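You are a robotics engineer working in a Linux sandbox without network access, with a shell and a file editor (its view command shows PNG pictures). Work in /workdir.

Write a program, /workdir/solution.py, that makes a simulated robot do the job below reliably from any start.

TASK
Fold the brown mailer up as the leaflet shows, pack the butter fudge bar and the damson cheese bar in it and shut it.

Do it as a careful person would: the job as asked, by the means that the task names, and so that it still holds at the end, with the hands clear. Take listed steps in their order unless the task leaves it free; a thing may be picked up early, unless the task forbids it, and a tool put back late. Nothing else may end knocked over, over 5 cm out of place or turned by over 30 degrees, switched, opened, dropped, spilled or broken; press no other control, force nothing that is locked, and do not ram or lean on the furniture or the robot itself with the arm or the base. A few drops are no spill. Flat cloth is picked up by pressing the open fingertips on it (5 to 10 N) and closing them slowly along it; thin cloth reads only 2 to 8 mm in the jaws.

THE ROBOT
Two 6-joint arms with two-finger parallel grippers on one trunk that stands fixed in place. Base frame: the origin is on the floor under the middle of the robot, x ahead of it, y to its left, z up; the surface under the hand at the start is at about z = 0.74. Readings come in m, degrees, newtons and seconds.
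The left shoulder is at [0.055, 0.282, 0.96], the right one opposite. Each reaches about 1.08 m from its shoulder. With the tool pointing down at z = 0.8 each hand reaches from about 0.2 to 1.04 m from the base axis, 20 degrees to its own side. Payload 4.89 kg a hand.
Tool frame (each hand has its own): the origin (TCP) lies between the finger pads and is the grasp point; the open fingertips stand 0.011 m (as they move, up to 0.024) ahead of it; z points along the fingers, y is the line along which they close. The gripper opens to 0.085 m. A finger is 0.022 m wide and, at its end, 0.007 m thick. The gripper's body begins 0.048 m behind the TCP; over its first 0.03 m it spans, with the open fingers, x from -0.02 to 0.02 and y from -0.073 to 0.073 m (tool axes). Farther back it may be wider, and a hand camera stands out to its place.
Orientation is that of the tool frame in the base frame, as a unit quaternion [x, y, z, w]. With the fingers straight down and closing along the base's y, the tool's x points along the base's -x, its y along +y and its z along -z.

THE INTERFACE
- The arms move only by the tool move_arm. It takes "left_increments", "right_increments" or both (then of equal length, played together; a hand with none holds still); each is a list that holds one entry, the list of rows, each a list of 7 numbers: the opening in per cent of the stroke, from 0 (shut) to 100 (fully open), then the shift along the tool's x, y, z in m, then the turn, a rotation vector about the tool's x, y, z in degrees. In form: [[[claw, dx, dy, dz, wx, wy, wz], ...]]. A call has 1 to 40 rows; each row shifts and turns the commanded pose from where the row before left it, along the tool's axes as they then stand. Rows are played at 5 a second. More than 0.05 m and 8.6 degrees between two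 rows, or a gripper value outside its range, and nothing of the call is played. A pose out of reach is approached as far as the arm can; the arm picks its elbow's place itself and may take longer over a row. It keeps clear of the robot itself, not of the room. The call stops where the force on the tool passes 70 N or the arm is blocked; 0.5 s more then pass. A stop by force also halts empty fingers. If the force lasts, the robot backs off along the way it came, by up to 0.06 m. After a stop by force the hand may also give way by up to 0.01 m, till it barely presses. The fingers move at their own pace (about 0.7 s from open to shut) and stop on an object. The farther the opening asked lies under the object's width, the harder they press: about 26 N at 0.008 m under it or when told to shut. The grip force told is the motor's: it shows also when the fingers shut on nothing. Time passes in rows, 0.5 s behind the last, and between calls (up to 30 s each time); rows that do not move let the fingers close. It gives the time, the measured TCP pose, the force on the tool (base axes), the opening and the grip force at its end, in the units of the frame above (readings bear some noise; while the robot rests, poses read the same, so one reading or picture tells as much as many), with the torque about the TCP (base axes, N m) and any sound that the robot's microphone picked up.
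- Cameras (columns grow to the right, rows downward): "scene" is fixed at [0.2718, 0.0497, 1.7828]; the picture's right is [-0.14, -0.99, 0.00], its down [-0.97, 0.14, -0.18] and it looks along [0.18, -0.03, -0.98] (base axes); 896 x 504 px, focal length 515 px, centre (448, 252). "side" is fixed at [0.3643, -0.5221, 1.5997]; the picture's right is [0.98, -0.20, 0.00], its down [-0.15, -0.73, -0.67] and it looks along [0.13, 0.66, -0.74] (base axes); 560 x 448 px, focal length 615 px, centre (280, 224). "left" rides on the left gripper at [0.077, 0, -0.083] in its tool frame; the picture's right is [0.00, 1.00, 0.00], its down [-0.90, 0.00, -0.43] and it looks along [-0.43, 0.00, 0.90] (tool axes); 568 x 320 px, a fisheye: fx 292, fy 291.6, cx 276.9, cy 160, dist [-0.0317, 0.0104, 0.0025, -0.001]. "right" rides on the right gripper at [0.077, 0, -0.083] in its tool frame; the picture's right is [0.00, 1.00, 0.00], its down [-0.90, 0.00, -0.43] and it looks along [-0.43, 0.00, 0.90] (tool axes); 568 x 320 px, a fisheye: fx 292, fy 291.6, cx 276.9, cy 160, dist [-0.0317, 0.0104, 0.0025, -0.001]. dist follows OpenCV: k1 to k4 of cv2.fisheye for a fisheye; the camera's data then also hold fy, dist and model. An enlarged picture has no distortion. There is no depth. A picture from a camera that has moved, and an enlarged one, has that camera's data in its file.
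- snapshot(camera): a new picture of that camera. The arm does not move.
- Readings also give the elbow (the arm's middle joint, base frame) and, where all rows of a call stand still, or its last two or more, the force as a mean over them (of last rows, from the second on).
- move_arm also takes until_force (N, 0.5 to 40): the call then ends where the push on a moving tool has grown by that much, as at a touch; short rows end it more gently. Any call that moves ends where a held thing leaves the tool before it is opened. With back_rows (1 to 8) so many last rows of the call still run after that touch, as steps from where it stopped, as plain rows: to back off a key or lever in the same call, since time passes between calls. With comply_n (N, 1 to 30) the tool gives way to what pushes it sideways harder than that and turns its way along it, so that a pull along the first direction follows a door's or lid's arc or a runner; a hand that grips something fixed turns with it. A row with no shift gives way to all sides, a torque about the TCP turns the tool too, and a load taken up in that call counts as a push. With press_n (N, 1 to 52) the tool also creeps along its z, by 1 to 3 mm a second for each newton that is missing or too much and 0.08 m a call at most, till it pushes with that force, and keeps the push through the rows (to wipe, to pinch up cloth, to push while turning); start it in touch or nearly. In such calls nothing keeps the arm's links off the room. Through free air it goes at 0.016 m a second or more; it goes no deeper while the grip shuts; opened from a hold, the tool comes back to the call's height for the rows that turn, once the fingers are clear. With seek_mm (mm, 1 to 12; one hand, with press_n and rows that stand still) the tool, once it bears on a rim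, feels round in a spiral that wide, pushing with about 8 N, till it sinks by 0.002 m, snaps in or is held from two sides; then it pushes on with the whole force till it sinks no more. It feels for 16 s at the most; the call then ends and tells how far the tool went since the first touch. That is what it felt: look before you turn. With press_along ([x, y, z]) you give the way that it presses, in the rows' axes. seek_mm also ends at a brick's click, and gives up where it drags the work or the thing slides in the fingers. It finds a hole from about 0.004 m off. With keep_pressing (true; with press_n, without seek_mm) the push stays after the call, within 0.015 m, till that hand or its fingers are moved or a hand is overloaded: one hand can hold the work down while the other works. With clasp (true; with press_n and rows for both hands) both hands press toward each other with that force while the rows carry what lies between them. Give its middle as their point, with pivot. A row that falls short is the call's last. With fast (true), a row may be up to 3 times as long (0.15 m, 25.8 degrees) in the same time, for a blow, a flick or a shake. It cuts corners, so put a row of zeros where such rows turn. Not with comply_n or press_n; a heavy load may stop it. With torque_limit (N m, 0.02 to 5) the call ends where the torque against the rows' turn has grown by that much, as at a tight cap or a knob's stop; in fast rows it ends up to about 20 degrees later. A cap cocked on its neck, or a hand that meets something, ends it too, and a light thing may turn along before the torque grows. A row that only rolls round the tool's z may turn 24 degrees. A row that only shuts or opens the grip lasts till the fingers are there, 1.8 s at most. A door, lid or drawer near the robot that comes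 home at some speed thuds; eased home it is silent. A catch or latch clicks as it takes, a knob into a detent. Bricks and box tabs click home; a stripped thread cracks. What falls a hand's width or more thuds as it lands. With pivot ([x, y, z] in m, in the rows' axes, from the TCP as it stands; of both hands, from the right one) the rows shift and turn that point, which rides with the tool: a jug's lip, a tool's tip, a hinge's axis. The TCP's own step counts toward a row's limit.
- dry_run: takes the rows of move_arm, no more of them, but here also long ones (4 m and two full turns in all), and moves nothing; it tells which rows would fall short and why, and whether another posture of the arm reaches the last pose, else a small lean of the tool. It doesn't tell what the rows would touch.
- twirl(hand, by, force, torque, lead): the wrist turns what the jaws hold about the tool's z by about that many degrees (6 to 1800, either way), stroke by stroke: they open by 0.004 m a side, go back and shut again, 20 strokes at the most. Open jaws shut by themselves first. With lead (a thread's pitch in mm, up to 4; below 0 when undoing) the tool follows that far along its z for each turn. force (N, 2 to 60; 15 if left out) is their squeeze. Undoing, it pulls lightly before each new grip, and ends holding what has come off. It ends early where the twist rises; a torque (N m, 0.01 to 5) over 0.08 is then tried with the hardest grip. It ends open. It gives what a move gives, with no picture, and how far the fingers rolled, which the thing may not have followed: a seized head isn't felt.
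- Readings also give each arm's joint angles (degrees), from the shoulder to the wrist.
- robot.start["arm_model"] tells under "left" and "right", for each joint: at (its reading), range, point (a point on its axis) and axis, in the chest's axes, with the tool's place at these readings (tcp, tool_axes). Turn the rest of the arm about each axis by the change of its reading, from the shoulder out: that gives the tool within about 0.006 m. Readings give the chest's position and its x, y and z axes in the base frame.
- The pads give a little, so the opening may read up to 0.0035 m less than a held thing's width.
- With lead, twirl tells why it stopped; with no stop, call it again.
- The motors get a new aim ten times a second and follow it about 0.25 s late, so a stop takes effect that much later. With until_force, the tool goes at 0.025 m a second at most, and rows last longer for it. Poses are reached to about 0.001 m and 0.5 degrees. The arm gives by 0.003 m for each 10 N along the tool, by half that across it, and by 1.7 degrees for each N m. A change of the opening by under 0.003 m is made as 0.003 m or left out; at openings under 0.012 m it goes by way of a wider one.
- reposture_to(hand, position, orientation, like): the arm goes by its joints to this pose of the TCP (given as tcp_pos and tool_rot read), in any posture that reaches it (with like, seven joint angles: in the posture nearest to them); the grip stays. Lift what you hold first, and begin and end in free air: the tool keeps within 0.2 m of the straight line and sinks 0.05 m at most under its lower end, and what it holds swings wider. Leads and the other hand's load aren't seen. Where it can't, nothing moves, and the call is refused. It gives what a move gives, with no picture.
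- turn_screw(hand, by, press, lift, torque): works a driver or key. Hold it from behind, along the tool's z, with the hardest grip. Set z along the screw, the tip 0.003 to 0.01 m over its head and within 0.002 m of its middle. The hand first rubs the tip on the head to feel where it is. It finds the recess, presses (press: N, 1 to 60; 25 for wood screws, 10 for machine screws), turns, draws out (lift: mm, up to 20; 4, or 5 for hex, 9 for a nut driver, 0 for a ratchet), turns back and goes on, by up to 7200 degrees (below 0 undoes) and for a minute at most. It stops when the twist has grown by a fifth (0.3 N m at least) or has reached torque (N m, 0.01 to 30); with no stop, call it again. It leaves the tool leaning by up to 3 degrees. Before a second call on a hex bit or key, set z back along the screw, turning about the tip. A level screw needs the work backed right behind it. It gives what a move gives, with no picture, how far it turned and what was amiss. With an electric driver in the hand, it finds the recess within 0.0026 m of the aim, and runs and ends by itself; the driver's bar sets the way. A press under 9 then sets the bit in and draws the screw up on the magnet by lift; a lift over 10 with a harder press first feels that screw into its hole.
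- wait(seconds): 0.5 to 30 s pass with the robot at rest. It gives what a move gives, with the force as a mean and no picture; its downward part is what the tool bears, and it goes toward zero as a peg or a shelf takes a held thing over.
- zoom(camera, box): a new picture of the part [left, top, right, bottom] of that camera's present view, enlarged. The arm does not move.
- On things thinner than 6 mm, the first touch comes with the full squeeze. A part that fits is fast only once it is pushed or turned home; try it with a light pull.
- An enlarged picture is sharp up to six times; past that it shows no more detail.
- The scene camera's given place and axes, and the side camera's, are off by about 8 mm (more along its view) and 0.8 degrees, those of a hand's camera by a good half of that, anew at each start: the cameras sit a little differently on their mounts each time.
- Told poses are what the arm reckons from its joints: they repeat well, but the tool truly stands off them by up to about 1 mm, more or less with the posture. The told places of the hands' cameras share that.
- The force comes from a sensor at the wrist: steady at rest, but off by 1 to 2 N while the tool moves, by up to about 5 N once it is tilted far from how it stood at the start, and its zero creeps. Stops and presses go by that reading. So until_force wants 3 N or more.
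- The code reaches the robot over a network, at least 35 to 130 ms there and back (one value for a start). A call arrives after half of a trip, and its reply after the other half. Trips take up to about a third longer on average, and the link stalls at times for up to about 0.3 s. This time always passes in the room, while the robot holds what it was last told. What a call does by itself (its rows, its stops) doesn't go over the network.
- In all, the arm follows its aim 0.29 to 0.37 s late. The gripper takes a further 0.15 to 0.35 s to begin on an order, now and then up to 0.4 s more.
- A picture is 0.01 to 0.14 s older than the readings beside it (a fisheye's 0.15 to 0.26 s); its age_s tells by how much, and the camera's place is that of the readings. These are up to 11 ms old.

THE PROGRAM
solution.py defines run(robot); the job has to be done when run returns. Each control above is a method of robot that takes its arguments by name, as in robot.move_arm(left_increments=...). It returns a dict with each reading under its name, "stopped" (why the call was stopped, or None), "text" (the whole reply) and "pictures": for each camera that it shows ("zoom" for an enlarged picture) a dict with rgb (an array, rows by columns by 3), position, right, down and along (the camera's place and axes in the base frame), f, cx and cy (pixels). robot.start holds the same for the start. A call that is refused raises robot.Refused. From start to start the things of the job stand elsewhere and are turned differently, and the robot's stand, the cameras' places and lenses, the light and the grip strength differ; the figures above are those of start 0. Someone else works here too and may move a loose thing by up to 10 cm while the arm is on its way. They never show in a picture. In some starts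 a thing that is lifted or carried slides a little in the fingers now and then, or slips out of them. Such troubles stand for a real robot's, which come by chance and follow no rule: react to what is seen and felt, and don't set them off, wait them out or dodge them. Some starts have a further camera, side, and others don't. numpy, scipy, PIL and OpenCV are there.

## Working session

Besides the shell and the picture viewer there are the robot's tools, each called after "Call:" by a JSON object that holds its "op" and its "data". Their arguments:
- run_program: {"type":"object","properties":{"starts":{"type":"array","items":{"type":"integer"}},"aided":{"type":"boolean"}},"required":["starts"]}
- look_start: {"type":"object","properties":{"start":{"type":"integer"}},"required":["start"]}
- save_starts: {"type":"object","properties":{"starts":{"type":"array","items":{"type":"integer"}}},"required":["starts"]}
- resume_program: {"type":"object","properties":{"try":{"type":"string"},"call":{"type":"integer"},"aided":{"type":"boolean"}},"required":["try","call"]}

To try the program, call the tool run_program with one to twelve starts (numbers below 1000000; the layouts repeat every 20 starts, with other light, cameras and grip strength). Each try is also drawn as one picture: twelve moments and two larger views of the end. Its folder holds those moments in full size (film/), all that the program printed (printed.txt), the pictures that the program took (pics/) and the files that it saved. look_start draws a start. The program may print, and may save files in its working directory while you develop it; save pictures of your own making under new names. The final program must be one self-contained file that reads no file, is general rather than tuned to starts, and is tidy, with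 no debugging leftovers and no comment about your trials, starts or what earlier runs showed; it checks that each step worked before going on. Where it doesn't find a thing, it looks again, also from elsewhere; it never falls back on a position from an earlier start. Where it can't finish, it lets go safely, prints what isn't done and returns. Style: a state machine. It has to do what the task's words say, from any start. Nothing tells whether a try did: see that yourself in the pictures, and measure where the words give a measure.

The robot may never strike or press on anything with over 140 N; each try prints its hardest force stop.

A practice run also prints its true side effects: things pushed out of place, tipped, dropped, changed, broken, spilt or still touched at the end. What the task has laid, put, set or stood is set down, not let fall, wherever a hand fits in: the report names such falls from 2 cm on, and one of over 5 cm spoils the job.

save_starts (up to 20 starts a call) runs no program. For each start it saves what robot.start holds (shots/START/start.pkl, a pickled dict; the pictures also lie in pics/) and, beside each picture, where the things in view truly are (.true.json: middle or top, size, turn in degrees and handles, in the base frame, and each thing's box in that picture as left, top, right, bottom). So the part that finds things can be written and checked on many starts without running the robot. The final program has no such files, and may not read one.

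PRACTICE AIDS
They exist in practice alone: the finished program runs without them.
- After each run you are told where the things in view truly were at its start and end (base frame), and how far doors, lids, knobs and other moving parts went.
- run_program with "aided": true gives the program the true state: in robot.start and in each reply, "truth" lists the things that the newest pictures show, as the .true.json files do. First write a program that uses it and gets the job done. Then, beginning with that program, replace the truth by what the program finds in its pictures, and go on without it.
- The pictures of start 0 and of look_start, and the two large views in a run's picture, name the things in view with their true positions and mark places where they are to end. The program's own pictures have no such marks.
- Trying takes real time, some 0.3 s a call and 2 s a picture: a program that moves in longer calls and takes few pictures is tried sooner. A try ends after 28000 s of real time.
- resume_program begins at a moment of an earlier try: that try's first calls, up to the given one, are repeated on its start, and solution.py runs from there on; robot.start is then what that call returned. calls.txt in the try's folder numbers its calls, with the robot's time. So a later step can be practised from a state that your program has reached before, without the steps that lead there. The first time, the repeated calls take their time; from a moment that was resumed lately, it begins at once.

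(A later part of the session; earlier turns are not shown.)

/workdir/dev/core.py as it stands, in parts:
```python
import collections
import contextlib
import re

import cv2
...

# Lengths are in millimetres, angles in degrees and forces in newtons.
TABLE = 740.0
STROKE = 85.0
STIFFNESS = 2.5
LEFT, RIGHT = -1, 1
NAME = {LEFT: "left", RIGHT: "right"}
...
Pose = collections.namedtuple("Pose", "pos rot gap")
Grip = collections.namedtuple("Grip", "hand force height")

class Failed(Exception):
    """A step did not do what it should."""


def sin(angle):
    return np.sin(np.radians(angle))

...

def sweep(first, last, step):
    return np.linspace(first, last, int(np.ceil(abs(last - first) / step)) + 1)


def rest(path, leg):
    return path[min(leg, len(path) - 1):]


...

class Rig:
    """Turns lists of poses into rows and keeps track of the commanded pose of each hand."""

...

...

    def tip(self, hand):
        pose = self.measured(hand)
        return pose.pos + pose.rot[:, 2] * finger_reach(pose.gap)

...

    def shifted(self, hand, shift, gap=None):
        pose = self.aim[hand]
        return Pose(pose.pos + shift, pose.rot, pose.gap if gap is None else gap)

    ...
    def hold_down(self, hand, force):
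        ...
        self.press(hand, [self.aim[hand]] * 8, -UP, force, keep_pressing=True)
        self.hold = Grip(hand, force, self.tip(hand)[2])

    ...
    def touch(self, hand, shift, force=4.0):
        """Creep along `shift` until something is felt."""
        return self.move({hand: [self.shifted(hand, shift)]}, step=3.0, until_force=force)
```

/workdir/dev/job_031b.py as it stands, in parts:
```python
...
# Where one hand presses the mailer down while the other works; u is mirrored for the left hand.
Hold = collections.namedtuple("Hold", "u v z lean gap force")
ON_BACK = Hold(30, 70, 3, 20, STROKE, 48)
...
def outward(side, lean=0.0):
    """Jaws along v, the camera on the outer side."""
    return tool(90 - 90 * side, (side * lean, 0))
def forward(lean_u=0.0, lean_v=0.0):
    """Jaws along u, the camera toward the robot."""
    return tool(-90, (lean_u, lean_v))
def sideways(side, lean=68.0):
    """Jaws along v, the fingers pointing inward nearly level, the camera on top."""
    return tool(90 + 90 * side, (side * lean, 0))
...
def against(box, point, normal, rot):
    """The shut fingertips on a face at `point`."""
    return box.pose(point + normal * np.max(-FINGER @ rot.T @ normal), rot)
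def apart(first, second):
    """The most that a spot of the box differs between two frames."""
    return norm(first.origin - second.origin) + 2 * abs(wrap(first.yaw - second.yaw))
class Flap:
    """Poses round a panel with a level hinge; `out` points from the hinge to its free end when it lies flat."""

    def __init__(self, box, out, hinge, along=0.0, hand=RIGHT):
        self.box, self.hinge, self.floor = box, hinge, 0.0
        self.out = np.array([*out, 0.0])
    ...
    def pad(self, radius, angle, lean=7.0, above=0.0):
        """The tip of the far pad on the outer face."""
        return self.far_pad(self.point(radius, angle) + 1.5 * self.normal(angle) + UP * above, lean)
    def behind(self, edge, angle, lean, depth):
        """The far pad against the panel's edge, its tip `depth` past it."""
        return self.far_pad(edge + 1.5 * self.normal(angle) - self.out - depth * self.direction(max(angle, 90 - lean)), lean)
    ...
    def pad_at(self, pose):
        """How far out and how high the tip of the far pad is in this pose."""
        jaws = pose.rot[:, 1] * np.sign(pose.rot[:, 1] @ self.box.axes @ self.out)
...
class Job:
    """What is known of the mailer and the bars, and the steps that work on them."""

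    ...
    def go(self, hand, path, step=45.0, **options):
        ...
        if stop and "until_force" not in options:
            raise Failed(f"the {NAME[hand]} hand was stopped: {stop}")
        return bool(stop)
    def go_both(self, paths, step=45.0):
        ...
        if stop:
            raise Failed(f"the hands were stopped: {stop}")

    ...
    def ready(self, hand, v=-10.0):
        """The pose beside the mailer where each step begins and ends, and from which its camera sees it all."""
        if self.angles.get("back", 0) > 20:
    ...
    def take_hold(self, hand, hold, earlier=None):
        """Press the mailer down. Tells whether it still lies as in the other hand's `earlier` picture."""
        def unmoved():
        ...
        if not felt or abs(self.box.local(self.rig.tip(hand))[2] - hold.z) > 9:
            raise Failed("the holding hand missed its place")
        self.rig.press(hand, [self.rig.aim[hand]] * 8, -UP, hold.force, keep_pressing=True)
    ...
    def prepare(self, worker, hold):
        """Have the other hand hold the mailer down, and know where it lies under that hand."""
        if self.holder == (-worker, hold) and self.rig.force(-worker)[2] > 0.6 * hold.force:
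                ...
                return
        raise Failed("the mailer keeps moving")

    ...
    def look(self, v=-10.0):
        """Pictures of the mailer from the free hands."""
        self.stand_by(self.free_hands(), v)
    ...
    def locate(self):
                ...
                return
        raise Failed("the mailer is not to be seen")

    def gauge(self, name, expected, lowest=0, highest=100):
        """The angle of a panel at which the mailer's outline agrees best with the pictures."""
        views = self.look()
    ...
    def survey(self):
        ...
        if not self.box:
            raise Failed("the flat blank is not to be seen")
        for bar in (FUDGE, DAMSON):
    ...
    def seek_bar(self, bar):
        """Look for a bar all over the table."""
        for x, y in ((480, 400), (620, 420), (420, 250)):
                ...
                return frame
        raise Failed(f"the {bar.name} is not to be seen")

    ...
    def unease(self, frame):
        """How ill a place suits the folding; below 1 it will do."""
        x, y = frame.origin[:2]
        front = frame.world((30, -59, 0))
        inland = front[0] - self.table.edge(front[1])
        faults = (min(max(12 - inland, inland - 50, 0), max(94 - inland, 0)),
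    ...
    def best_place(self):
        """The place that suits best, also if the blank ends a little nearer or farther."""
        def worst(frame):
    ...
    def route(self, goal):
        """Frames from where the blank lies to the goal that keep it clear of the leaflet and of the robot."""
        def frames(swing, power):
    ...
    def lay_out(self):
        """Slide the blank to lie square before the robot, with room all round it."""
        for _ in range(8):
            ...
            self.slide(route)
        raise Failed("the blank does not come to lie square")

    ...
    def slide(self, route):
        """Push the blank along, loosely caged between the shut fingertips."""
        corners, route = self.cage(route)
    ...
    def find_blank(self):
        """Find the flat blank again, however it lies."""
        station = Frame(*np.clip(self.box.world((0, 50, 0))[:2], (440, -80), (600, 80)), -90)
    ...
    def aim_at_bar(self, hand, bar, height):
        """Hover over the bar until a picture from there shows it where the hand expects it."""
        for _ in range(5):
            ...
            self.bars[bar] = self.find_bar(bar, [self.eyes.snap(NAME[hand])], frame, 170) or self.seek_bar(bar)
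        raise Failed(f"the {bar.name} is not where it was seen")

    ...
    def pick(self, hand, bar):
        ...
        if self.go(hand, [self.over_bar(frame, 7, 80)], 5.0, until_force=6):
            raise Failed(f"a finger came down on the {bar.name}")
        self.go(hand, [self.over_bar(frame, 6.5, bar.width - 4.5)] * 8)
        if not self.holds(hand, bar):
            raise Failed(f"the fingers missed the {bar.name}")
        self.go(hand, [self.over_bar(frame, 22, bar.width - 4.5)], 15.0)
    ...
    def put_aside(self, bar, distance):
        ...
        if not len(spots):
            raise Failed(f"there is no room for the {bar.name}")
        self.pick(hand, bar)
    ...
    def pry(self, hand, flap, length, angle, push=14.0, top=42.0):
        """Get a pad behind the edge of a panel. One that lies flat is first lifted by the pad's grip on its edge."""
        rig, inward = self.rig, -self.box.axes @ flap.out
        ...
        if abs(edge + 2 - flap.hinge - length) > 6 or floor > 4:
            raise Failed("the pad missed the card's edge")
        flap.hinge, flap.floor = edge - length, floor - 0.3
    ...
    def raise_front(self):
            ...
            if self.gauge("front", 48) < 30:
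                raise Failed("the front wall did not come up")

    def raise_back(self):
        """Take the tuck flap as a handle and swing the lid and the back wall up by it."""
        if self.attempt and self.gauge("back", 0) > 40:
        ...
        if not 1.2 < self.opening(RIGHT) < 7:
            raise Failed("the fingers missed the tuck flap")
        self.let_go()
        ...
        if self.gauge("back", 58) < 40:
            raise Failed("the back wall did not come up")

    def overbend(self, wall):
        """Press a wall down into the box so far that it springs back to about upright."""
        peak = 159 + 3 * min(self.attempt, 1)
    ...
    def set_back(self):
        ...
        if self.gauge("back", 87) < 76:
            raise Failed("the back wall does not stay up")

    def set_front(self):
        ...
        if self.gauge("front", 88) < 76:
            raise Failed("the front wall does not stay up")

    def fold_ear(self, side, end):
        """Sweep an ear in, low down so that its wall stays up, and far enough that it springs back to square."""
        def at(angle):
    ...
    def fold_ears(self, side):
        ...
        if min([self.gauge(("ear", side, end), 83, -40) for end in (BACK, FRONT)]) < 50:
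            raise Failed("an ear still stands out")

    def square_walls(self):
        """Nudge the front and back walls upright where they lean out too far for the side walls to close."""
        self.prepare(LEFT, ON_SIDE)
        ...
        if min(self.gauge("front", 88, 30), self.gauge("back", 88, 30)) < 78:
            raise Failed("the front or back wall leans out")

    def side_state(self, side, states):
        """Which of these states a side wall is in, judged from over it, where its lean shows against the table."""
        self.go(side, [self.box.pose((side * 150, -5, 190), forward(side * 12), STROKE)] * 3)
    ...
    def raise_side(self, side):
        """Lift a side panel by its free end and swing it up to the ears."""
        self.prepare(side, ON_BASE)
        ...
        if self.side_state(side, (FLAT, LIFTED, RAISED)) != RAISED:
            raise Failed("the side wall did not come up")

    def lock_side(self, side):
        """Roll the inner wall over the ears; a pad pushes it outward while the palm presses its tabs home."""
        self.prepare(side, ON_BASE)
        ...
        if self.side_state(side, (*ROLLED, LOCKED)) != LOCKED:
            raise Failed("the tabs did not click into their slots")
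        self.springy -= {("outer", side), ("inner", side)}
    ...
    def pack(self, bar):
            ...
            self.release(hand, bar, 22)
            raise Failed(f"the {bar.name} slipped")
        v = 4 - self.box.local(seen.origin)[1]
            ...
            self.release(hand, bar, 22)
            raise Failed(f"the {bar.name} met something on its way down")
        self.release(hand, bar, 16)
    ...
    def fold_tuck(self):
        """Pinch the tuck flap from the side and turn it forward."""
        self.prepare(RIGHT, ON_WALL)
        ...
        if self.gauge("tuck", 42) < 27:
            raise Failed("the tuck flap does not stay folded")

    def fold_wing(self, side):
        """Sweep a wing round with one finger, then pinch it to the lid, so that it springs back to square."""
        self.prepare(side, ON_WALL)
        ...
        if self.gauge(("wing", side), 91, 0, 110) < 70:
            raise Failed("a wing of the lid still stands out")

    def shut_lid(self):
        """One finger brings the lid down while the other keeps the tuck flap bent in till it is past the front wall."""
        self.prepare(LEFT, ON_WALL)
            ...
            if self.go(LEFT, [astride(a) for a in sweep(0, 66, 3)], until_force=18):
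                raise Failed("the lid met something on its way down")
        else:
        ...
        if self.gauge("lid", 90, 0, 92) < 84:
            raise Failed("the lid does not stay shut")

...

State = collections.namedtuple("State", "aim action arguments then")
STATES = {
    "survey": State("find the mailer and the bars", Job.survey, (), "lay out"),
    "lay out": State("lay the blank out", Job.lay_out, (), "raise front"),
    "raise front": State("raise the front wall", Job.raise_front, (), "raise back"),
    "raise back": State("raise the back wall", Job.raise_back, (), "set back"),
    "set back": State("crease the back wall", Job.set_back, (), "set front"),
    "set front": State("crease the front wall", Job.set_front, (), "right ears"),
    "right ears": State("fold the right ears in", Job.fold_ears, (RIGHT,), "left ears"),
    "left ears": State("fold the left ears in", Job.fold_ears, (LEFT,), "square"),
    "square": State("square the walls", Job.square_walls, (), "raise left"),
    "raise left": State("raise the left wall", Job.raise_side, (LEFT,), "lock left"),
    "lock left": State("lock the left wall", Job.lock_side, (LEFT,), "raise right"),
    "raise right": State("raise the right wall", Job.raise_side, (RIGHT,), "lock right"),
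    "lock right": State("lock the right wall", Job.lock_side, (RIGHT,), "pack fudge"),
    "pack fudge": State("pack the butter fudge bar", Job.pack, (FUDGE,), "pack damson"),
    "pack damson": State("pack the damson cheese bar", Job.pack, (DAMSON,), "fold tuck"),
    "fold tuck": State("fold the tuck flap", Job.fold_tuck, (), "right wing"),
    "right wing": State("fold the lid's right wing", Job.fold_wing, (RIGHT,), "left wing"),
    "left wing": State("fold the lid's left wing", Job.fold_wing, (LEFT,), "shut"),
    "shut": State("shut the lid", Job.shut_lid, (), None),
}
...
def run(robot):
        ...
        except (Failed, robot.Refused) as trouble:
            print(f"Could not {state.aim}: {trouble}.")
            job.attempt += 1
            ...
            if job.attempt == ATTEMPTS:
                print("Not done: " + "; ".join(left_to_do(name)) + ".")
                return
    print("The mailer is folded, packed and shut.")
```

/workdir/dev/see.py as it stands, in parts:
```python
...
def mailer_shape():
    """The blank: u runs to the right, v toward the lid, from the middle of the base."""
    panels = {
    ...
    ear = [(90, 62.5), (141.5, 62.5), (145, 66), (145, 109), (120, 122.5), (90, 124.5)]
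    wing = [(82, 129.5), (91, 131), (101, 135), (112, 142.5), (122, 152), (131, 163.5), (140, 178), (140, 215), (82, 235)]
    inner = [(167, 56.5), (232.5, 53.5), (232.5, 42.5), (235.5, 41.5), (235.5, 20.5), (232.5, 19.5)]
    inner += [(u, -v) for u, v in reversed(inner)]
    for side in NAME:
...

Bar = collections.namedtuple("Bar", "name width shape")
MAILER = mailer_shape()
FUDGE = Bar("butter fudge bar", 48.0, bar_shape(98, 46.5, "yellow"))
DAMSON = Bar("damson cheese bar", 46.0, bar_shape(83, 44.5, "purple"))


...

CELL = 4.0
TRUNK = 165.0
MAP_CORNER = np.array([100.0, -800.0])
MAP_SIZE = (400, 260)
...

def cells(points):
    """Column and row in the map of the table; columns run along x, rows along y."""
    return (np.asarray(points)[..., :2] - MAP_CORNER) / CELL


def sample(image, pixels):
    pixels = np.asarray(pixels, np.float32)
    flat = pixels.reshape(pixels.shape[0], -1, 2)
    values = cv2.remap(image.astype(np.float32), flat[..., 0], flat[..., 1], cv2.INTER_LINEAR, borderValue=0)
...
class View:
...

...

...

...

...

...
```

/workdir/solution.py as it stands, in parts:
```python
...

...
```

```bash
cd /workdir/dev; python3 k4.py > /tmp/k4_before.txt 2>&1; cp /tmp/way.pk /tmp/way_before.pk; tail -n 3 /tmp/k4_before.txt | cut -c1-400
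cat > ed1.py <<'E'
import re
def edit(path,pairs):
    s=open(path).read()
    for a,b in pairs:
        assert s.count(a)==1,(path,s.count(a),a)
        s=s.replace(a,b)
    open(path,'w').write(s)
edit('core.py',[
('import collections\n','''"""Fold a mailer up from its flat blank, pack two bars in it and shut it.

The blank is found by fitting its outline to the pictures, and is slid square before the robot. From then on one hand
presses the mailer down while the other works. Card springs back, so each crease is bent well past its angle. Every
state ends by checking that it worked, and is tried again if it did not.

Lengths are in millimetres, angles in degrees and forces in newtons. Places on the mailer are given as (u, v, z):
u runs to the right, v toward the lid and z up, from the table top under the middle of the base.
"""
import collections
'''),
('''# Lengths are in millimetres, angles in degrees and forces in newtons.
TABLE = 740.0
STROKE = 85.0
STIFFNESS = 2.5
''','''TABLE = 740.0  # height of the table top
STROKE = 85.0  # widest opening of the fingers
STIFFNESS = 2.5  # newtons for each millimetre that an arm gives
'''),
('Grip = collections.namedtuple("Grip", "hand force height")','Press = collections.namedtuple("Press", "hand force height")'),
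('Grip(hand, force','Press(hand, force'),
('''    """A step did not do what it should."""

''','''    """A step did not do what it should."""


# ---------------------------------------------------------------- geometry
'''),
('''def sweep(first, last, step):
''','''def sweep(first, last, step):
    """Even steps from the first value to the last, none longer than `step`."""
'''),
('''def rest(path, leg):
''','''def rest(path, leg):
    """What is left of a path from this leg on; a path that has run out stays at its end."""
'''),
('''class Rig:
''','''# ---------------------------------------------------------------- the arms

class Rig:
'''),
('''    def tip(self, hand):
''','''    def tip(self, hand):
        """The point between the fingertips."""
'''),
('''    def shifted(self, hand, shift, gap=None):
''','''    def shifted(self, hand, shift, gap=None):
        """The commanded pose, shifted along the base's axes."""
'''),
('''        """Creep along `shift` until something is felt."""
        return self.move({hand: [self.shifted(hand, shift)]}, step=3.0, until_force=force)''',
'''        """Creep along `shift` until something is felt. Tells whether it was."""
        return bool(self.move({hand: [self.shifted(hand, shift)]}, step=3.0, until_force=force))'''),
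])
edit('see.py',[
('''    """The blank: u runs to the right, v toward the lid, from the middle of the base."""''','''    """The panels of the blank, as it lies flat."""'''),
('''    wing = [(82, 129.5), (91, 131), (101, 135), (112, 142.5), (122, 152), (131, 163.5), (140, 178), (140, 215), (82, 235)]
''','''    wing = [(82, 129.5), (91, 131), (101, 135), (112, 142.5), (122, 152), (131, 163.5), (140, 178), (140, 215),
            (82, 235)]
'''),
('''Bar = collections.namedtuple("Bar", "name width shape")
MAILER = mailer_shape()
FUDGE = Bar("butter fudge bar", 48.0, bar_shape(98, 46.5, "yellow"))
DAMSON = Bar("damson cheese bar", 46.0, bar_shape(83, 44.5, "purple"))
''','''# `hand` packs the bar and lets it down at `u` in the box.
Bar = collections.namedtuple("Bar", "name width shape hand u")
MAILER = mailer_shape()
FUDGE = Bar("butter fudge bar", 48.0, bar_shape(98, 46.5, "yellow"), LEFT, -15)
DAMSON = Bar("damson cheese bar", 46.0, bar_shape(83, 44.5, "purple"), RIGHT, 17)
'''),
('''CELL = 4.0
TRUNK = 165.0
''','''TRUNK = 165.0  # how far ahead the robot's own body needs room
CELL = 4.0  # size of a cell in the map of the table
'''),
('''def sample(image, pixels):
''','''def sample(image, pixels):
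    """The image's values at these columns and rows; zero outside it."""
'''),
('''            green = tone[(tone[:, 1] - tone[:, 0] > 0.2) & (tone[:, 1] > 0.08) & (tone[:, 0] < 0.12) & (tone[:, 2] > 4)]
            tint = np.median(green, axis=0)
''','''            red, yellow, light = tone.T
            tint = np.median(tone[(yellow - red > 0.2) & (yellow > 0.08) & (red < 0.12) & (light > 4)], axis=0)
'''),
('''    def project(self, points):
''','''    def project(self, points):
        """The columns and rows at which these points of the room show."""
'''),
('''    evidence = ((own - table).sum(axis=0) / np.maximum((own + table).sum(axis=0), min(len(views), 2))).astype(np.float32)
    centre = np.array([500.0, 0.0]) if near is None else near.origin[:2]
    allowed = (np.linalg.norm(MAP_CELLS - centre, axis=2) < radius) if near is not None else np.ones(MAP_SIZE, bool)
''','''    evidence = (own - table).sum(axis=0) / np.maximum((own + table).sum(axis=0), min(len(views), 2))
    centre = near.origin[:2] if near else np.array([500.0, 0.0])
    allowed = np.linalg.norm(MAP_CELLS - centre, axis=2) < radius
'''),
('near=None, radius=0.0):\n    """Where on','near=None, radius=np.inf):\n    """Where on'),
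('''        filled, framed = (np.maximum(cv2.filter2D(evidence, -1, kernel / abs(kernel.sum()), borderType=cv2.BORDER_CONSTANT), 0)
                          for kernel in (inside, -band))
        score = np.where(allowed, np.sqrt(filled * framed), -1)
''','''        filled, framed = (cv2.filter2D(evidence, -1, kernel / abs(kernel.sum()), borderType=cv2.BORDER_CONSTANT)
                          for kernel in (inside, -band))
        score = np.where(allowed, np.sqrt(np.maximum(filled, 0) * np.maximum(framed, 0)), -1)
'''),
('''        rows = np.flatnonzero(top.any(axis=1) & (np.abs(MAP_CELLS[:, 0, 1]) < 300))
''','''        rows = np.flatnonzero(top.any(axis=1) & (np.abs(MAP_CELLS[:, 0, 1]) < 300))
        if len(rows) < 10:
            raise Failed("the table's edge is not in view")
'''),
('''        labels, count = ndimage.label(green)
        if count == 0:
            raise Failed("the table top is not in view")
        sizes = np.bincount(labels.ravel())
        spots = np.argwhere((labels > 0) & (sizes[labels] > 300))[:, ::-1]
''','''        labels = ndimage.label(green)[0]
        spots = np.argwhere((labels > 0) & (np.bincount(labels.ravel())[labels] > 300))[:, ::-1]
        if not len(spots):
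            raise Failed("the table top is not in view")
'''),
('''    def cover(shape, frame, margin=0.0):
''','''    def cover(shape, frame, margin=0.0):
        """The cells of the map that lie under the flat shape or within the margin round it."""
'''),
('''    def edge(self, y):
''','''    def edge(self, y):
        """How far ahead the table's near edge lies."""
'''),
])
E
python3 ed1.py; awk 'length>120{print FILENAME": "FNR": "length}' core.py see.py; grep -n "^def sin" -B6 core.py
```

```text
556s l(-255,-10,215) o85 r(255,-10,213) e0,-0,-2 o85 | BW91 FW86 LBE90 LFE90 LIW90 LLW93 LOW90 LWT90 L91 RBE90 RFE90 RIW90 RLW94 ROW90 RWT90 TF89 @-0,0,1 y-0 b(-49,1,13 y0) d(16,1,13 y-0) 
shut 556; BW91 FW86 LBE90 LFE90 LIW90 LLW93 LOW90 LWT90 L91 RBE90 RFE90 RIW90 RLW94 ROW90 RWT90 TF89 @0,0,1 y0 b(-48,1,13 y0) d(16,1,13 y-0)
1248
30-class Failed(Exception):
31-    """A step did not do what it should."""
32-
33-
34-# ---------------------------------------------------------------- geometry
35-
36:def sin(angle):
```

```bash
cd /workdir/dev; cat > job.py <<'E'


# ---------------------------------------------------------------- where the fingers go

# The corners of the shut fingertips, in the tool's axes.
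FINGER = np.array([(x * a, y * b, z) for x, y, z in ((11, 6.5, 0), (7.5, 13, -6)) for a in (1, -1) for b in (1, -1)])
RIGHT_SHOULDER = np.array([55.0, -282.0])
REACH = 808.0  # how far from its shoulder a hand can still pry at the table top
PRY_GAP = 40.0  # the opening with which one pad works on a card's edge
SQUEEZE, SLACK = 4.5, 7.0  # how far under and over a bar's width the fingers hold it and let it go
WALL_TOP = 70.0
LID_HINGE = np.array([0.0, 60.0, 68.7])
LID_LENGTH = 114.6

# Where one hand presses the mailer down while the other works; u is mirrored for the left hand.
Hold = collections.namedtuple("Hold", "u v z lean gap force")
ON_BACK = Hold(30, 70, 3, 20, STROKE, 48)
ON_LID = Hold(30, 180, 3, 20, STROKE, 42)
ON_SIDE = Hold(190, 0, 3, 25, STROKE, 42)
ON_BASE = Hold(35, -12, 3, 20, 0, 36)
ON_WALL = Hold(93, -24, WALL_TOP + 1, 22, 50, 36)
BESIDE_LID = Hold(97, -24, WALL_TOP - 1, 22, 50, 36)

# The angles of a side wall's three panels, as it stands by itself.
SIDE_PANELS = ("outer", "top", "inner")
FLAT, LIFTED, RAISED, LOCKED = (0, 0, 0), (0, 0, 20), (40, 1, 18), (89.6, 86, 94)
ROLLED = ((46, 38, 74), (46, 54, 36))


def outward(side, lean=0.0):
    """Jaws along v, the camera on the outer side."""
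    return tool(90 - 90 * side, (side * lean, 0))


def forward(lean_u=0.0, lean_v=0.0):
    """Jaws along u, the camera toward the robot."""
    return tool(-90, (lean_u, lean_v))


def sideways(side, lean=68.0):
    """Jaws along v, the fingers pointing inward nearly level, the camera on top."""
    return tool(90 + 90 * side, (side * lean, 0))


def moved(pose, shift):
    return pose._replace(pos=pose.pos + shift)


def withdrawn(pose, distance):
    """The pose drawn back along its fingers."""
    return moved(pose, -pose.rot[:, 2] * distance)


def against(box, point, normal, rot):
    """The shut fingertips on a face at `point`."""
    return box.pose(point + normal * np.max(-FINGER @ rot.T @ normal), rot)


def over_bar(frame, height, gap):
    """The fingertips astride a bar that lies at this frame."""
    return frame.pose((0, 0, height), tool(180, (-15, 0)), gap)


def pinches_card(gap):
    return 1.2 < gap < 7


def apart(first, second):
    """The most that a spot of the box differs between two frames."""
    return norm(first.origin - second.origin) + 2 * abs(wrap(first.yaw - second.yaw))


def around(frame, half_u, half_v):
    """The cells of the map within a rectangle round the frame's origin."""
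    local = np.abs(frame.local(np.dstack([MAP_CELLS, np.zeros(MAP_SIZE)])))
    return (local[..., 0] < half_u) & (local[..., 1] < half_v)


def station_over(box):
    """A frame square to the robot, from which the hands can look at the blank however that is turned."""
    return Frame(*np.clip(box.world((0, 50, 0))[:2], (440, -80), (600, 80)), -90)


class Flap:
    """Poses round a panel with a level hinge; `out` points from the hinge to its free end when it lies flat.

    Places on it are given by their radius from the hinge and the panel's angle, `along` the hinge from its middle.
    """

    def __init__(self, box, out, hinge, along=0.0, hand=RIGHT):
        self.box, self.hinge, self.floor = box, hinge, 0.0
        self.out = np.array([*out, 0.0])
        self.along = np.array([along * abs(out[1]), along * abs(out[0]), 0.0])
        self.camera = 90 - 90 * hand if out[1] else -90

    def direction(self, angle):
        return self.out * cos(angle) + UP * sin(angle)

    def normal(self, angle):
        return self.direction(angle - 90)

    def point(self, radius, angle):
        return self.along + self.out * self.hinge + UP * (self.floor + 1.5) + radius * self.direction(angle)

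    def rot(self, lean):
        return tool(self.camera, self.out[:2] * lean)

    def far_pad(self, point, lean):
        """The tip of the pad that is farther from the hinge at this point."""
        rot = self.rot(lean)
        return self.box.pose(point, rot, PRY_GAP, (0, np.sign(rot[:, 1] @ self.out) * PRY_GAP / 2, 0))

    def pad(self, radius, angle, lean=7.0, above=0.0):
        """The tip of the far pad on the outer face."""
        return self.far_pad(self.point(radius, angle) + 1.5 * self.normal(angle) + UP * above, lean)

    def behind(self, edge, angle, lean, depth):
        """The far pad against the panel's edge, its tip `depth` past it."""
        past = depth * self.direction(max(angle, 90 - lean))
        return self.far_pad(edge + 1.5 * self.normal(angle) - self.out - past, lean)

    def face(self, radius, angle, lean=0.0):
        """The shut fingertips on the outer face."""
        normal = self.normal(angle)
        return against(self.box, self.point(radius, angle) + 1.5 * normal, normal, self.rot(lean))

    def pad_at(self, pose):
        """How far out and how high the tip of the far pad is in this pose."""
        jaws = pose.rot[:, 1] * np.sign(pose.rot[:, 1] @ self.box.axes @ self.out)
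        tip = self.box.local(pose.pos + jaws * PRY_GAP / 2 + pose.rot[:, 2] * finger_reach(PRY_GAP))
        return tip @ self.out, tip[2]


# ---------------------------------------------------------------- the job

class Job:
    """What is known of the mailer and the bars, and the steps that work on them."""

    def __init__(self, robot):
        self.rig = Rig(robot)
        self.eyes = Eyes(self.rig)
        self.table = None
        self.box = None  # the mailer's frame
        self.angles = {}  # the angle of each panel that has been folded
        self.springy = set()  # the panels whose angles may have changed a little since
        self.bars = {}  # where each bar was last seen
        self.holder = None  # the hand that presses the mailer down, and its hold
        self.carried = None  # the bar that is in a hand
        self.attempt = 0  # how often the present state has failed

    # Moving and holding

    def go(self, hand, path, step=45.0, **options):
        """Move a hand through the poses. Tells whether it met something, where it was to feel for that."""
        stop = self.rig.move({hand: path}, step, **options)
        if stop and "until_force" not in options:
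            raise Failed(f"the {NAME[hand]} hand was stopped: {stop}")
        return bool(stop)

    def go_both(self, paths, step=45.0):
        stop = self.rig.move(paths, step)
        if stop:
            raise Failed(f"the hands were stopped: {stop}")

    def hover(self, poses):
        """Bring hands as near to these poses as they get, and let them settle for a picture."""
        self.rig.move({hand: [pose] * 3 for hand, pose in poses.items()}, 45.0)

    def opening(self, hand):
        return self.rig.measured(hand).gap

    def height(self, hand):
        return self.rig.tip(hand)[2] - TABLE

    def free_hands(self):
        return [hand for hand in NAME if not self.holder or self.holder[0] != hand]

    def ready(self, hand, v):
        """The pose beside the mailer where each step begins and ends, and from which its camera sees it all."""
        if self.angles.get("back", 0) > 20:
            return self.box.pose((hand * 255, v, 215), outward(hand, 22), STROKE)
        return self.box.pose((hand * 225, v + 60, 215), outward(hand, 8), STROKE)

    def stand_by(self, hands, v=-10.0):
        poses = {hand: self.ready(hand, v) for hand in hands}
        if any(norm(pose.pos - self.rig.aim[hand].pos) > 12 for hand, pose in poses.items()):
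            self.hover(poses)

    def take_hold(self, hand, hold, earlier=None):
        """Press the mailer down. Tells whether it still lies as in the other hand's `earlier` picture."""
        def unmoved():
            return not earlier or not self.eyes.snap(NAME[-hand]).moved_since(earlier)

        spot = self.box.pose((hand * hold.u, hold.v, hold.z), outward(hand, hold.lean), hold.gap)
        self.go(hand, [withdrawn(spot, 105)] * 2)
        if not unmoved():
            return False
        self.go(hand, [withdrawn(spot, 50), moved(spot, UP * 14)], 20.0)
        self.holder = (hand, hold)
        if not self.rig.touch(hand, -UP * 24, 5) or abs(self.height(hand) - hold.z) > 9:
            raise Failed("the holding hand missed its place")
        self.rig.hold_down(hand, hold.force)
        return unmoved()

    def let_go(self):
        if self.holder:
            hand, self.holder = self.holder[0], None
            lifted = moved(self.rig.measured(hand)._replace(gap=self.rig.aim[hand].gap), UP * 8)
            self.go(hand, [lifted, withdrawn(lifted, 100)], 30.0)

    def prepare(self, worker, hold):
        """Have the other hand hold the mailer down, and know where it lies under that hand."""
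        if self.holder == (-worker, hold) and self.rig.force(-worker)[2] > 0.6 * hold.force:
            return
        for _ in range(4):
            self.let_go()
            before = self.box
            self.locate()
            if not self.angles and apart(before, self.box) > 20:
                self.lay_out()
            elif self.take_hold(-worker, hold, self.eyes.snap(NAME[worker])):
                return
        raise Failed("the mailer keeps moving")

    def back_off(self):
        """After a step has failed: set a bar down, free the fingers and bring both hands up beside the mailer."""
        self.rig.hold = None
        if self.carried:
            self.put_back(self.carried)
        for hand in self.free_hands():
            pose = self.rig.measured(hand)
            pose = pose._replace(gap=STROKE if pose.rot[2, 2] > -0.6 else min(pose.gap + 14, STROKE))
            self.rig.move({hand: [pose] * 6 + [withdrawn(pose, 30), withdrawn(pose, 90)]}, 15.0)
            self.rig.move({hand: [self.rig.shifted(hand, UP * max(250 - self.height(hand), 0))]})
            if self.box and self.angles:
                self.stand_by([hand])
        self.let_go()

    # Looking

    def look(self, v=-10.0):
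        """Pictures of the mailer from the free hands."""
        self.stand_by(self.free_hands(), v)
        return [self.eyes.snap(NAME[hand]) for hand in self.free_hands()]

    def locate(self):
        """Find the mailer again, if need be from other places."""
        for v in (-10, -70, 40):
            views = self.look(v)
            frame = fit(views, MAILER, self.box, self.angles, self.springy)
            if not frame or apart(frame, self.box) > 8:
                yaws = self.box.yaw + np.arange(-45, 46, 3)
                guess = search([self.eyes.snap("scene")] + views, MAILER, self.angles, yaws, self.box, 150)[0]
                frame = fit(views, MAILER, guess, self.angles, self.springy, reaches=(18, 12, 7, 3))
            if frame:
                self.box = frame
                return
        raise Failed("the mailer is not to be seen")

    def gauge(self, name, expected, lowest=0, highest=100):
        """The angle of a panel at which the mailer's outline agrees best with the pictures."""
        views = self.look()

        def misfit(angle):
            angles = {**self.angles, name: angle}
            return sum(view.misfit(MAILER, self.box, angles) for view in views) + abs(angle - expected)

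        rough = min(np.arange(lowest, highest + 1, 6), key=misfit)
        self.angles[name] = float(min(np.arange(max(rough - 5, lowest), min(rough + 5, highest) + 1), key=misfit))
        self.springy.add(name)
        return self.angles[name]

    def side_state(self, side, states):
        """Which of these states a side wall is in, judged from over it, where its lean shows against the table."""
        self.go(side, [self.box.pose((side * 150, -5, 190), forward(side * 12), STROKE)] * 3)
        view = self.eyes.snap(NAME[side])
        names = [(part, side) for part in SIDE_PANELS]
        guesses = [(state, dict(zip(names, (state[0] + lean, *state[1:])))) for state in states
                   for lean in (-12, -6, 0, 6, 12) if 0 <= state[0] + lean < 92 and (state[0] or not lean)]
        state, angles = min(guesses, key=lambda guess: view.misfit(MAILER, self.box, {**self.angles, **guess[1]}))
        self.angles.update(angles)
        return state

    def survey(self):
        """Find the blank, true the cameras on it, find the bars and map the table."""
        pictures = self.rig.robot.start.get("pictures", {}) if self.attempt == 0 else {}
        views = [self.eyes.view(camera, pictures[camera]) if camera in pictures else self.eyes.snap(camera)
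                 for camera in self.eyes.mounts]
        guess, score = search(views, MAILER, {}, ALL_ROUND)
        station = station_over(guess) if score > 0.35 else Frame(500, 0, -90)
        views = []
        for u, v, z, swing, lean in ((140, -70, 190, -45, 0), (170, -20, 280, 0, 0), (260, 10, 215, 90, 15)):
            self.hover({hand: station.pose((hand * u, v, z), tool(hand * swing - 90, (hand * lean, 0)), STROKE)
                        for hand in NAME})
            views += [self.eyes.snap(NAME[hand]) for hand in NAME]
        views.insert(0, self.eyes.snap("scene"))
        guess, score = search(views, MAILER, {}, ALL_ROUND)
        self.box = self.eyes.calibrate(views, guess) if score > 0.4 else None
        if not self.box:
            raise Failed("the flat blank is not to be seen")
        for bar in (FUDGE, DAMSON):
            self.bars[bar] = find_bar(bar, views) or self.seek_bar(bar)
        self.table = Table(views, [(MAILER, self.box)] + [(bar.shape, frame) for bar, frame in self.bars.items()])

    def find_blank(self):
        """Find the flat blank again, however it lies."""
        station = station_over(self.box)
        for v in (0, -70, 60):
            self.hover({hand: station.pose((hand * 225, v, 215), outward(hand, 8), STROKE) for hand in NAME})
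            views = [self.eyes.snap(NAME[hand]) for hand in NAME]
            guess, score = search(views, MAILER, {}, ALL_ROUND)
            frame = fit(views, MAILER, guess, {}, reaches=(18, 12, 7, 3)) if score > 0.35 else None
            if frame:
                self.box = frame
                return
        raise Failed("the flat blank is not to be seen")

    def seek_bar(self, bar):
        """Look for a bar all over the table."""
        hands = self.free_hands()
        for x, y in ((480, 400), (620, 420), (420, 250)):
            self.hover({hand: Frame(x, -hand * y, -90).pose((0, 0, 300), forward(), STROKE) for hand in hands})
            frame = find_bar(bar, [self.eyes.snap("scene")] + [self.eyes.snap(NAME[hand]) for hand in hands])
            if frame:
                return frame
        raise Failed(f"the {bar.name} is not to be seen")

    # Laying the blank out

    def unease(self, frame):
        """How ill a place suits the folding; below 1 it will do.

        The front wall must lie on the table with room for a finger before it, or else overhang the table's edge.
        """
        x, y = frame.origin[:2]
        front, far = frame.world((30, -59, 0)), frame.world((25, 303, 0))
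        inland = front[0] - self.table.edge(front[1])
        faults = (min(max(12 - inland, inland - 50, 0), max(94 - inland, 0)),
                  max(8 - self.clearance(frame), 0),
                  max(27 - self.table.clearance(far), 0),
                  max(norm(far[:2] - RIGHT_SHOULDER) - REACH, 0))
        return sum(faults) + max(abs(x - 490) / 115, abs(y + 30) / 35, abs(wrap(frame.yaw + 90)) / 5)

    def clearance(self, frame):
        return self.table.clearance(MAILER.place(frame, {})[0][::3])

    def best_place(self):
        """The place that suits best, also if the blank ends a little nearer or farther."""
        xs, ys = np.arange(330, 570, 4), (-50, -30, -10)
        unease = np.array([[self.unease(Frame(x, y, -90)) for x in xs] for y in ys])
        cost = unease + ndimage.uniform_filter1d(unease, 7, axis=1) + np.abs(xs - 480) / 300
        row, column = np.unravel_index(cost.argmin(), cost.shape)
        return Frame(xs[column], ys[row], -90)

    def route(self, goal):
        """Frames from where the blank lies to the goal that keep it clear of the leaflet and of the robot."""
        def frames(swing, power):
            way = goal.origin - self.box.origin
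            shares = np.linspace(0, 1, int(max(abs(swing) / 6, norm(way) / 10, 3)) + 1)
            return [Frame(*(self.box.origin + way * share ** power)[:2], self.box.yaw + swing * share)
                    for share in shares]

        def room(route):
            return sum(min(self.clearance(frame), 12) - 12 for frame in route[1:])

        short = wrap(goal.yaw - self.box.yaw)
        swings = [short] + ([short - 360 * np.sign(short)] if abs(short) > 140 else [])
        return max((frames(swing, power) for swing in swings for power in (1, 0.6, 2, 0.35)), key=room)

    def lay_out(self):
        """Slide the blank to lie square before the robot, with room all round it."""
        if self.attempt:
            self.find_blank()
        place = self.best_place()
        for number in range(8):
            if self.unease(self.box) < (1 if number < 4 else self.unease(place) + 2 * number):
                self.clear_way([self.box])
                return
            # The blank has some play between the fingers, so they go a little farther.
            way = place.origin - self.box.origin
            route = self.route(Frame(*(place.origin + 3 * way / max(norm(way), 1))[:2], place.yaw))
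            self.clear_way(route)
            self.slide(route)
        raise Failed("the blank does not come to lie square")

    def clear_way(self, route):
        """Move the bars from where the blank and the fingers will go, on the route and at its end."""
        goal = route[-1]
        needed = Table.cover(MAILER, goal) | around(goal, 250, 20) | around(goal, 160, 145)
        for frame in route[::2] if len(route) > 1 else ():
            needed |= Table.cover(MAILER, frame) | around(frame, 175, 90)
        distance = ndimage.distance_transform_edt(~needed) * CELL
        for bar, frame in self.bars.items():
            if distance[Table.cover(bar.shape, frame)].min() < 22:
                self.put_aside(bar, distance)

    def cage(self, route):
        """Two opposite inner corners of the blank, one for each hand, and the part of the route that they serve."""
        yaws = np.array([frame.yaw for frame in route])

        def merit(corners):
            left, right = (np.array([frame.world(corners[hand]) for frame in route]) for hand in NAME)
            spread = left[:, 1] - right[:, 1]
            fine = (spread > 30) & (np.minimum(left, right)[:, 0] > 270) & (np.abs(yaws - yaws[0]) < 100)
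            served = int(np.argmin(np.append(fine, False)))
            leverage = (yaws[-1] - yaws[0]) * corners[RIGHT][0] * -corners[RIGHT][1] > 0
            return served, leverage, spread[:max(served, 1)].min()

        corners = max(({hand: np.array([hand * u * 145, hand * v * 60.5, 0]) for hand in NAME}
                       for u in (1, -1) for v in (1, -1)), key=merit)
        return corners, route[:max(merit(corners)[0], 2)]

    def slide(self, route):
        """Push the blank along, loosely caged between the shut fingertips."""
        corners, route = self.cage(route)
        # The fingers' backs are bevelled and would ride up on the card, so their corners do the pushing.
        rot = tool(45 + 90 * round((135 - (route[0].yaw + route[-1].yaw) / 2) / 90))
        spots = {hand: corner + np.sign(corner) * 14 for hand, corner in corners.items()}

        def fingers(frame, z, slack):
            return {hand: frame.pose(spot + np.sign(spot) * slack + UP * z[hand], rot) for hand, spot in spots.items()}

        def go(stations, step):
            self.go_both({hand: [station[hand] for station in stations] for hand in NAME}, step)

        go([fingers(route[0], dict.fromkeys(NAME, 150), 0)] * 3, 45.0)
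        seen = fit([self.eyes.snap(NAME[hand]) for hand in NAME], MAILER, self.box, {})
        if seen and apart(seen, self.box) < 6:
            go([fingers(route[0], dict.fromkeys(NAME, z), 5) for z in (16, 7)], 45.0)
            low = {hand: self.feel_table(hand) + 0.9 for hand in NAME}
            go([fingers(route[0], low, 5)] + [fingers(frame, low, 0) for frame in route + route[-1:]], 9.0)
            go([fingers(route[-1], dict.fromkeys(NAME, z), 3) for z in (3, 12, 100)], 45.0)
            self.box = route[-1]
        self.find_blank()

    def feel_table(self, hand):
        """The height that the fingertips read on the table top, where it is under them."""
        return min(self.height(hand), 1.2) if self.rig.touch(hand, -UP * 11, 3) else 0.5

    # Handling the bars

    def aim_at_bar(self, bar, height):
        """Hover over the bar until a picture from there shows it where the hand expects it."""
        for _ in range(5):
            frame = self.bars[bar]
            if abs(wrap(frame.yaw)) > 100:
                frame = Frame(*frame.origin[:2], wrap(frame.yaw + 180))
            self.go(bar.hand, [over_bar(frame, height, 80)] * 3)
            seen = fit([self.eyes.snap(NAME[bar.hand])], bar.shape, frame, {}, reaches=(24, 12, 6, 3))
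            if seen and apart(seen, frame) < 14:
                self.bars[bar] = seen
                return seen
            height = 140
            self.go(bar.hand, [over_bar(frame, height, 80)] * 3)
            self.bars[bar] = find_bar(bar, [self.eyes.snap(NAME[bar.hand])], frame, 170) or self.seek_bar(bar)
        raise Failed(f"the {bar.name} is not where it was seen")

    def holds(self, bar):
        return -2.8 < self.opening(bar.hand) - bar.width < 4

    def pick(self, bar):
        """Take a bar across its width and lift it just clear of the table."""
        self.aim_at_bar(bar, 140)
        frame = self.aim_at_bar(bar, 45)
        self.go(bar.hand, [over_bar(frame, 32, 80)])
        if self.go(bar.hand, [over_bar(frame, 7, 80)], 5.0, until_force=6):
            raise Failed(f"a finger came down on the {bar.name}")
        self.go(bar.hand, [over_bar(frame, 6.5, bar.width - SQUEEZE)] * 8)
        if not self.holds(bar):
            raise Failed(f"the fingers missed the {bar.name}")
        self.carried = bar
        self.go(bar.hand, [over_bar(frame, 22, bar.width - SQUEEZE)], 15.0)

    def release(self, bar, depth=0.0):
        """Lower the bar by up to `depth`, till it rests, and open the fingers a little."""
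        if depth:
            self.rig.touch(bar.hand, -UP * depth, 3)
        self.carried = None
        self.go(bar.hand, [self.rig.shifted(bar.hand, UP, bar.width + SLACK)] * 6)

    def put_back(self, bar):
        """Set a bar that is still in the fingers down where it was last seen."""
        hand, frame, gap = bar.hand, self.bars[bar], bar.width - SQUEEZE
        self.carried = None
        if self.holds(bar):
            if norm(self.rig.tip(hand)[:2] - frame.origin[:2]) > 20 and self.angles:
                over_wall = self.rig.shifted(hand, UP * (100 - self.height(hand)))
                self.rig.move({hand: [over_wall, over_bar(frame, 100, gap)]}, 25.0)
            self.rig.move({hand: [over_bar(frame, 22, gap)]}, 25.0)
            self.release(bar, 22)

    def put_aside(self, bar, distance):
        """Move a bar to the nearest free spot; `distance` maps how far each spot is from the blank's way."""
        x, y = np.moveaxis(MAP_CELLS, 2, 0)
        spots = MAP_CELLS[(distance > 85) & (self.table.room > 130) & (self.table.inland > 90)
                          & (x > 330) & (x < 700) & (-bar.hand * y > 150) & (-bar.hand * y < 560)]
        if not len(spots):
            raise Failed(f"there is no room for the {bar.name}")
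        self.pick(bar)
        frame = self.bars[bar]
        goal = Frame(*spots[np.linalg.norm(spots - frame.origin[:2], axis=1).argmin()], frame.yaw)
        self.go(bar.hand, [over_bar(goal, 18, bar.width - SQUEEZE)], 20.0)
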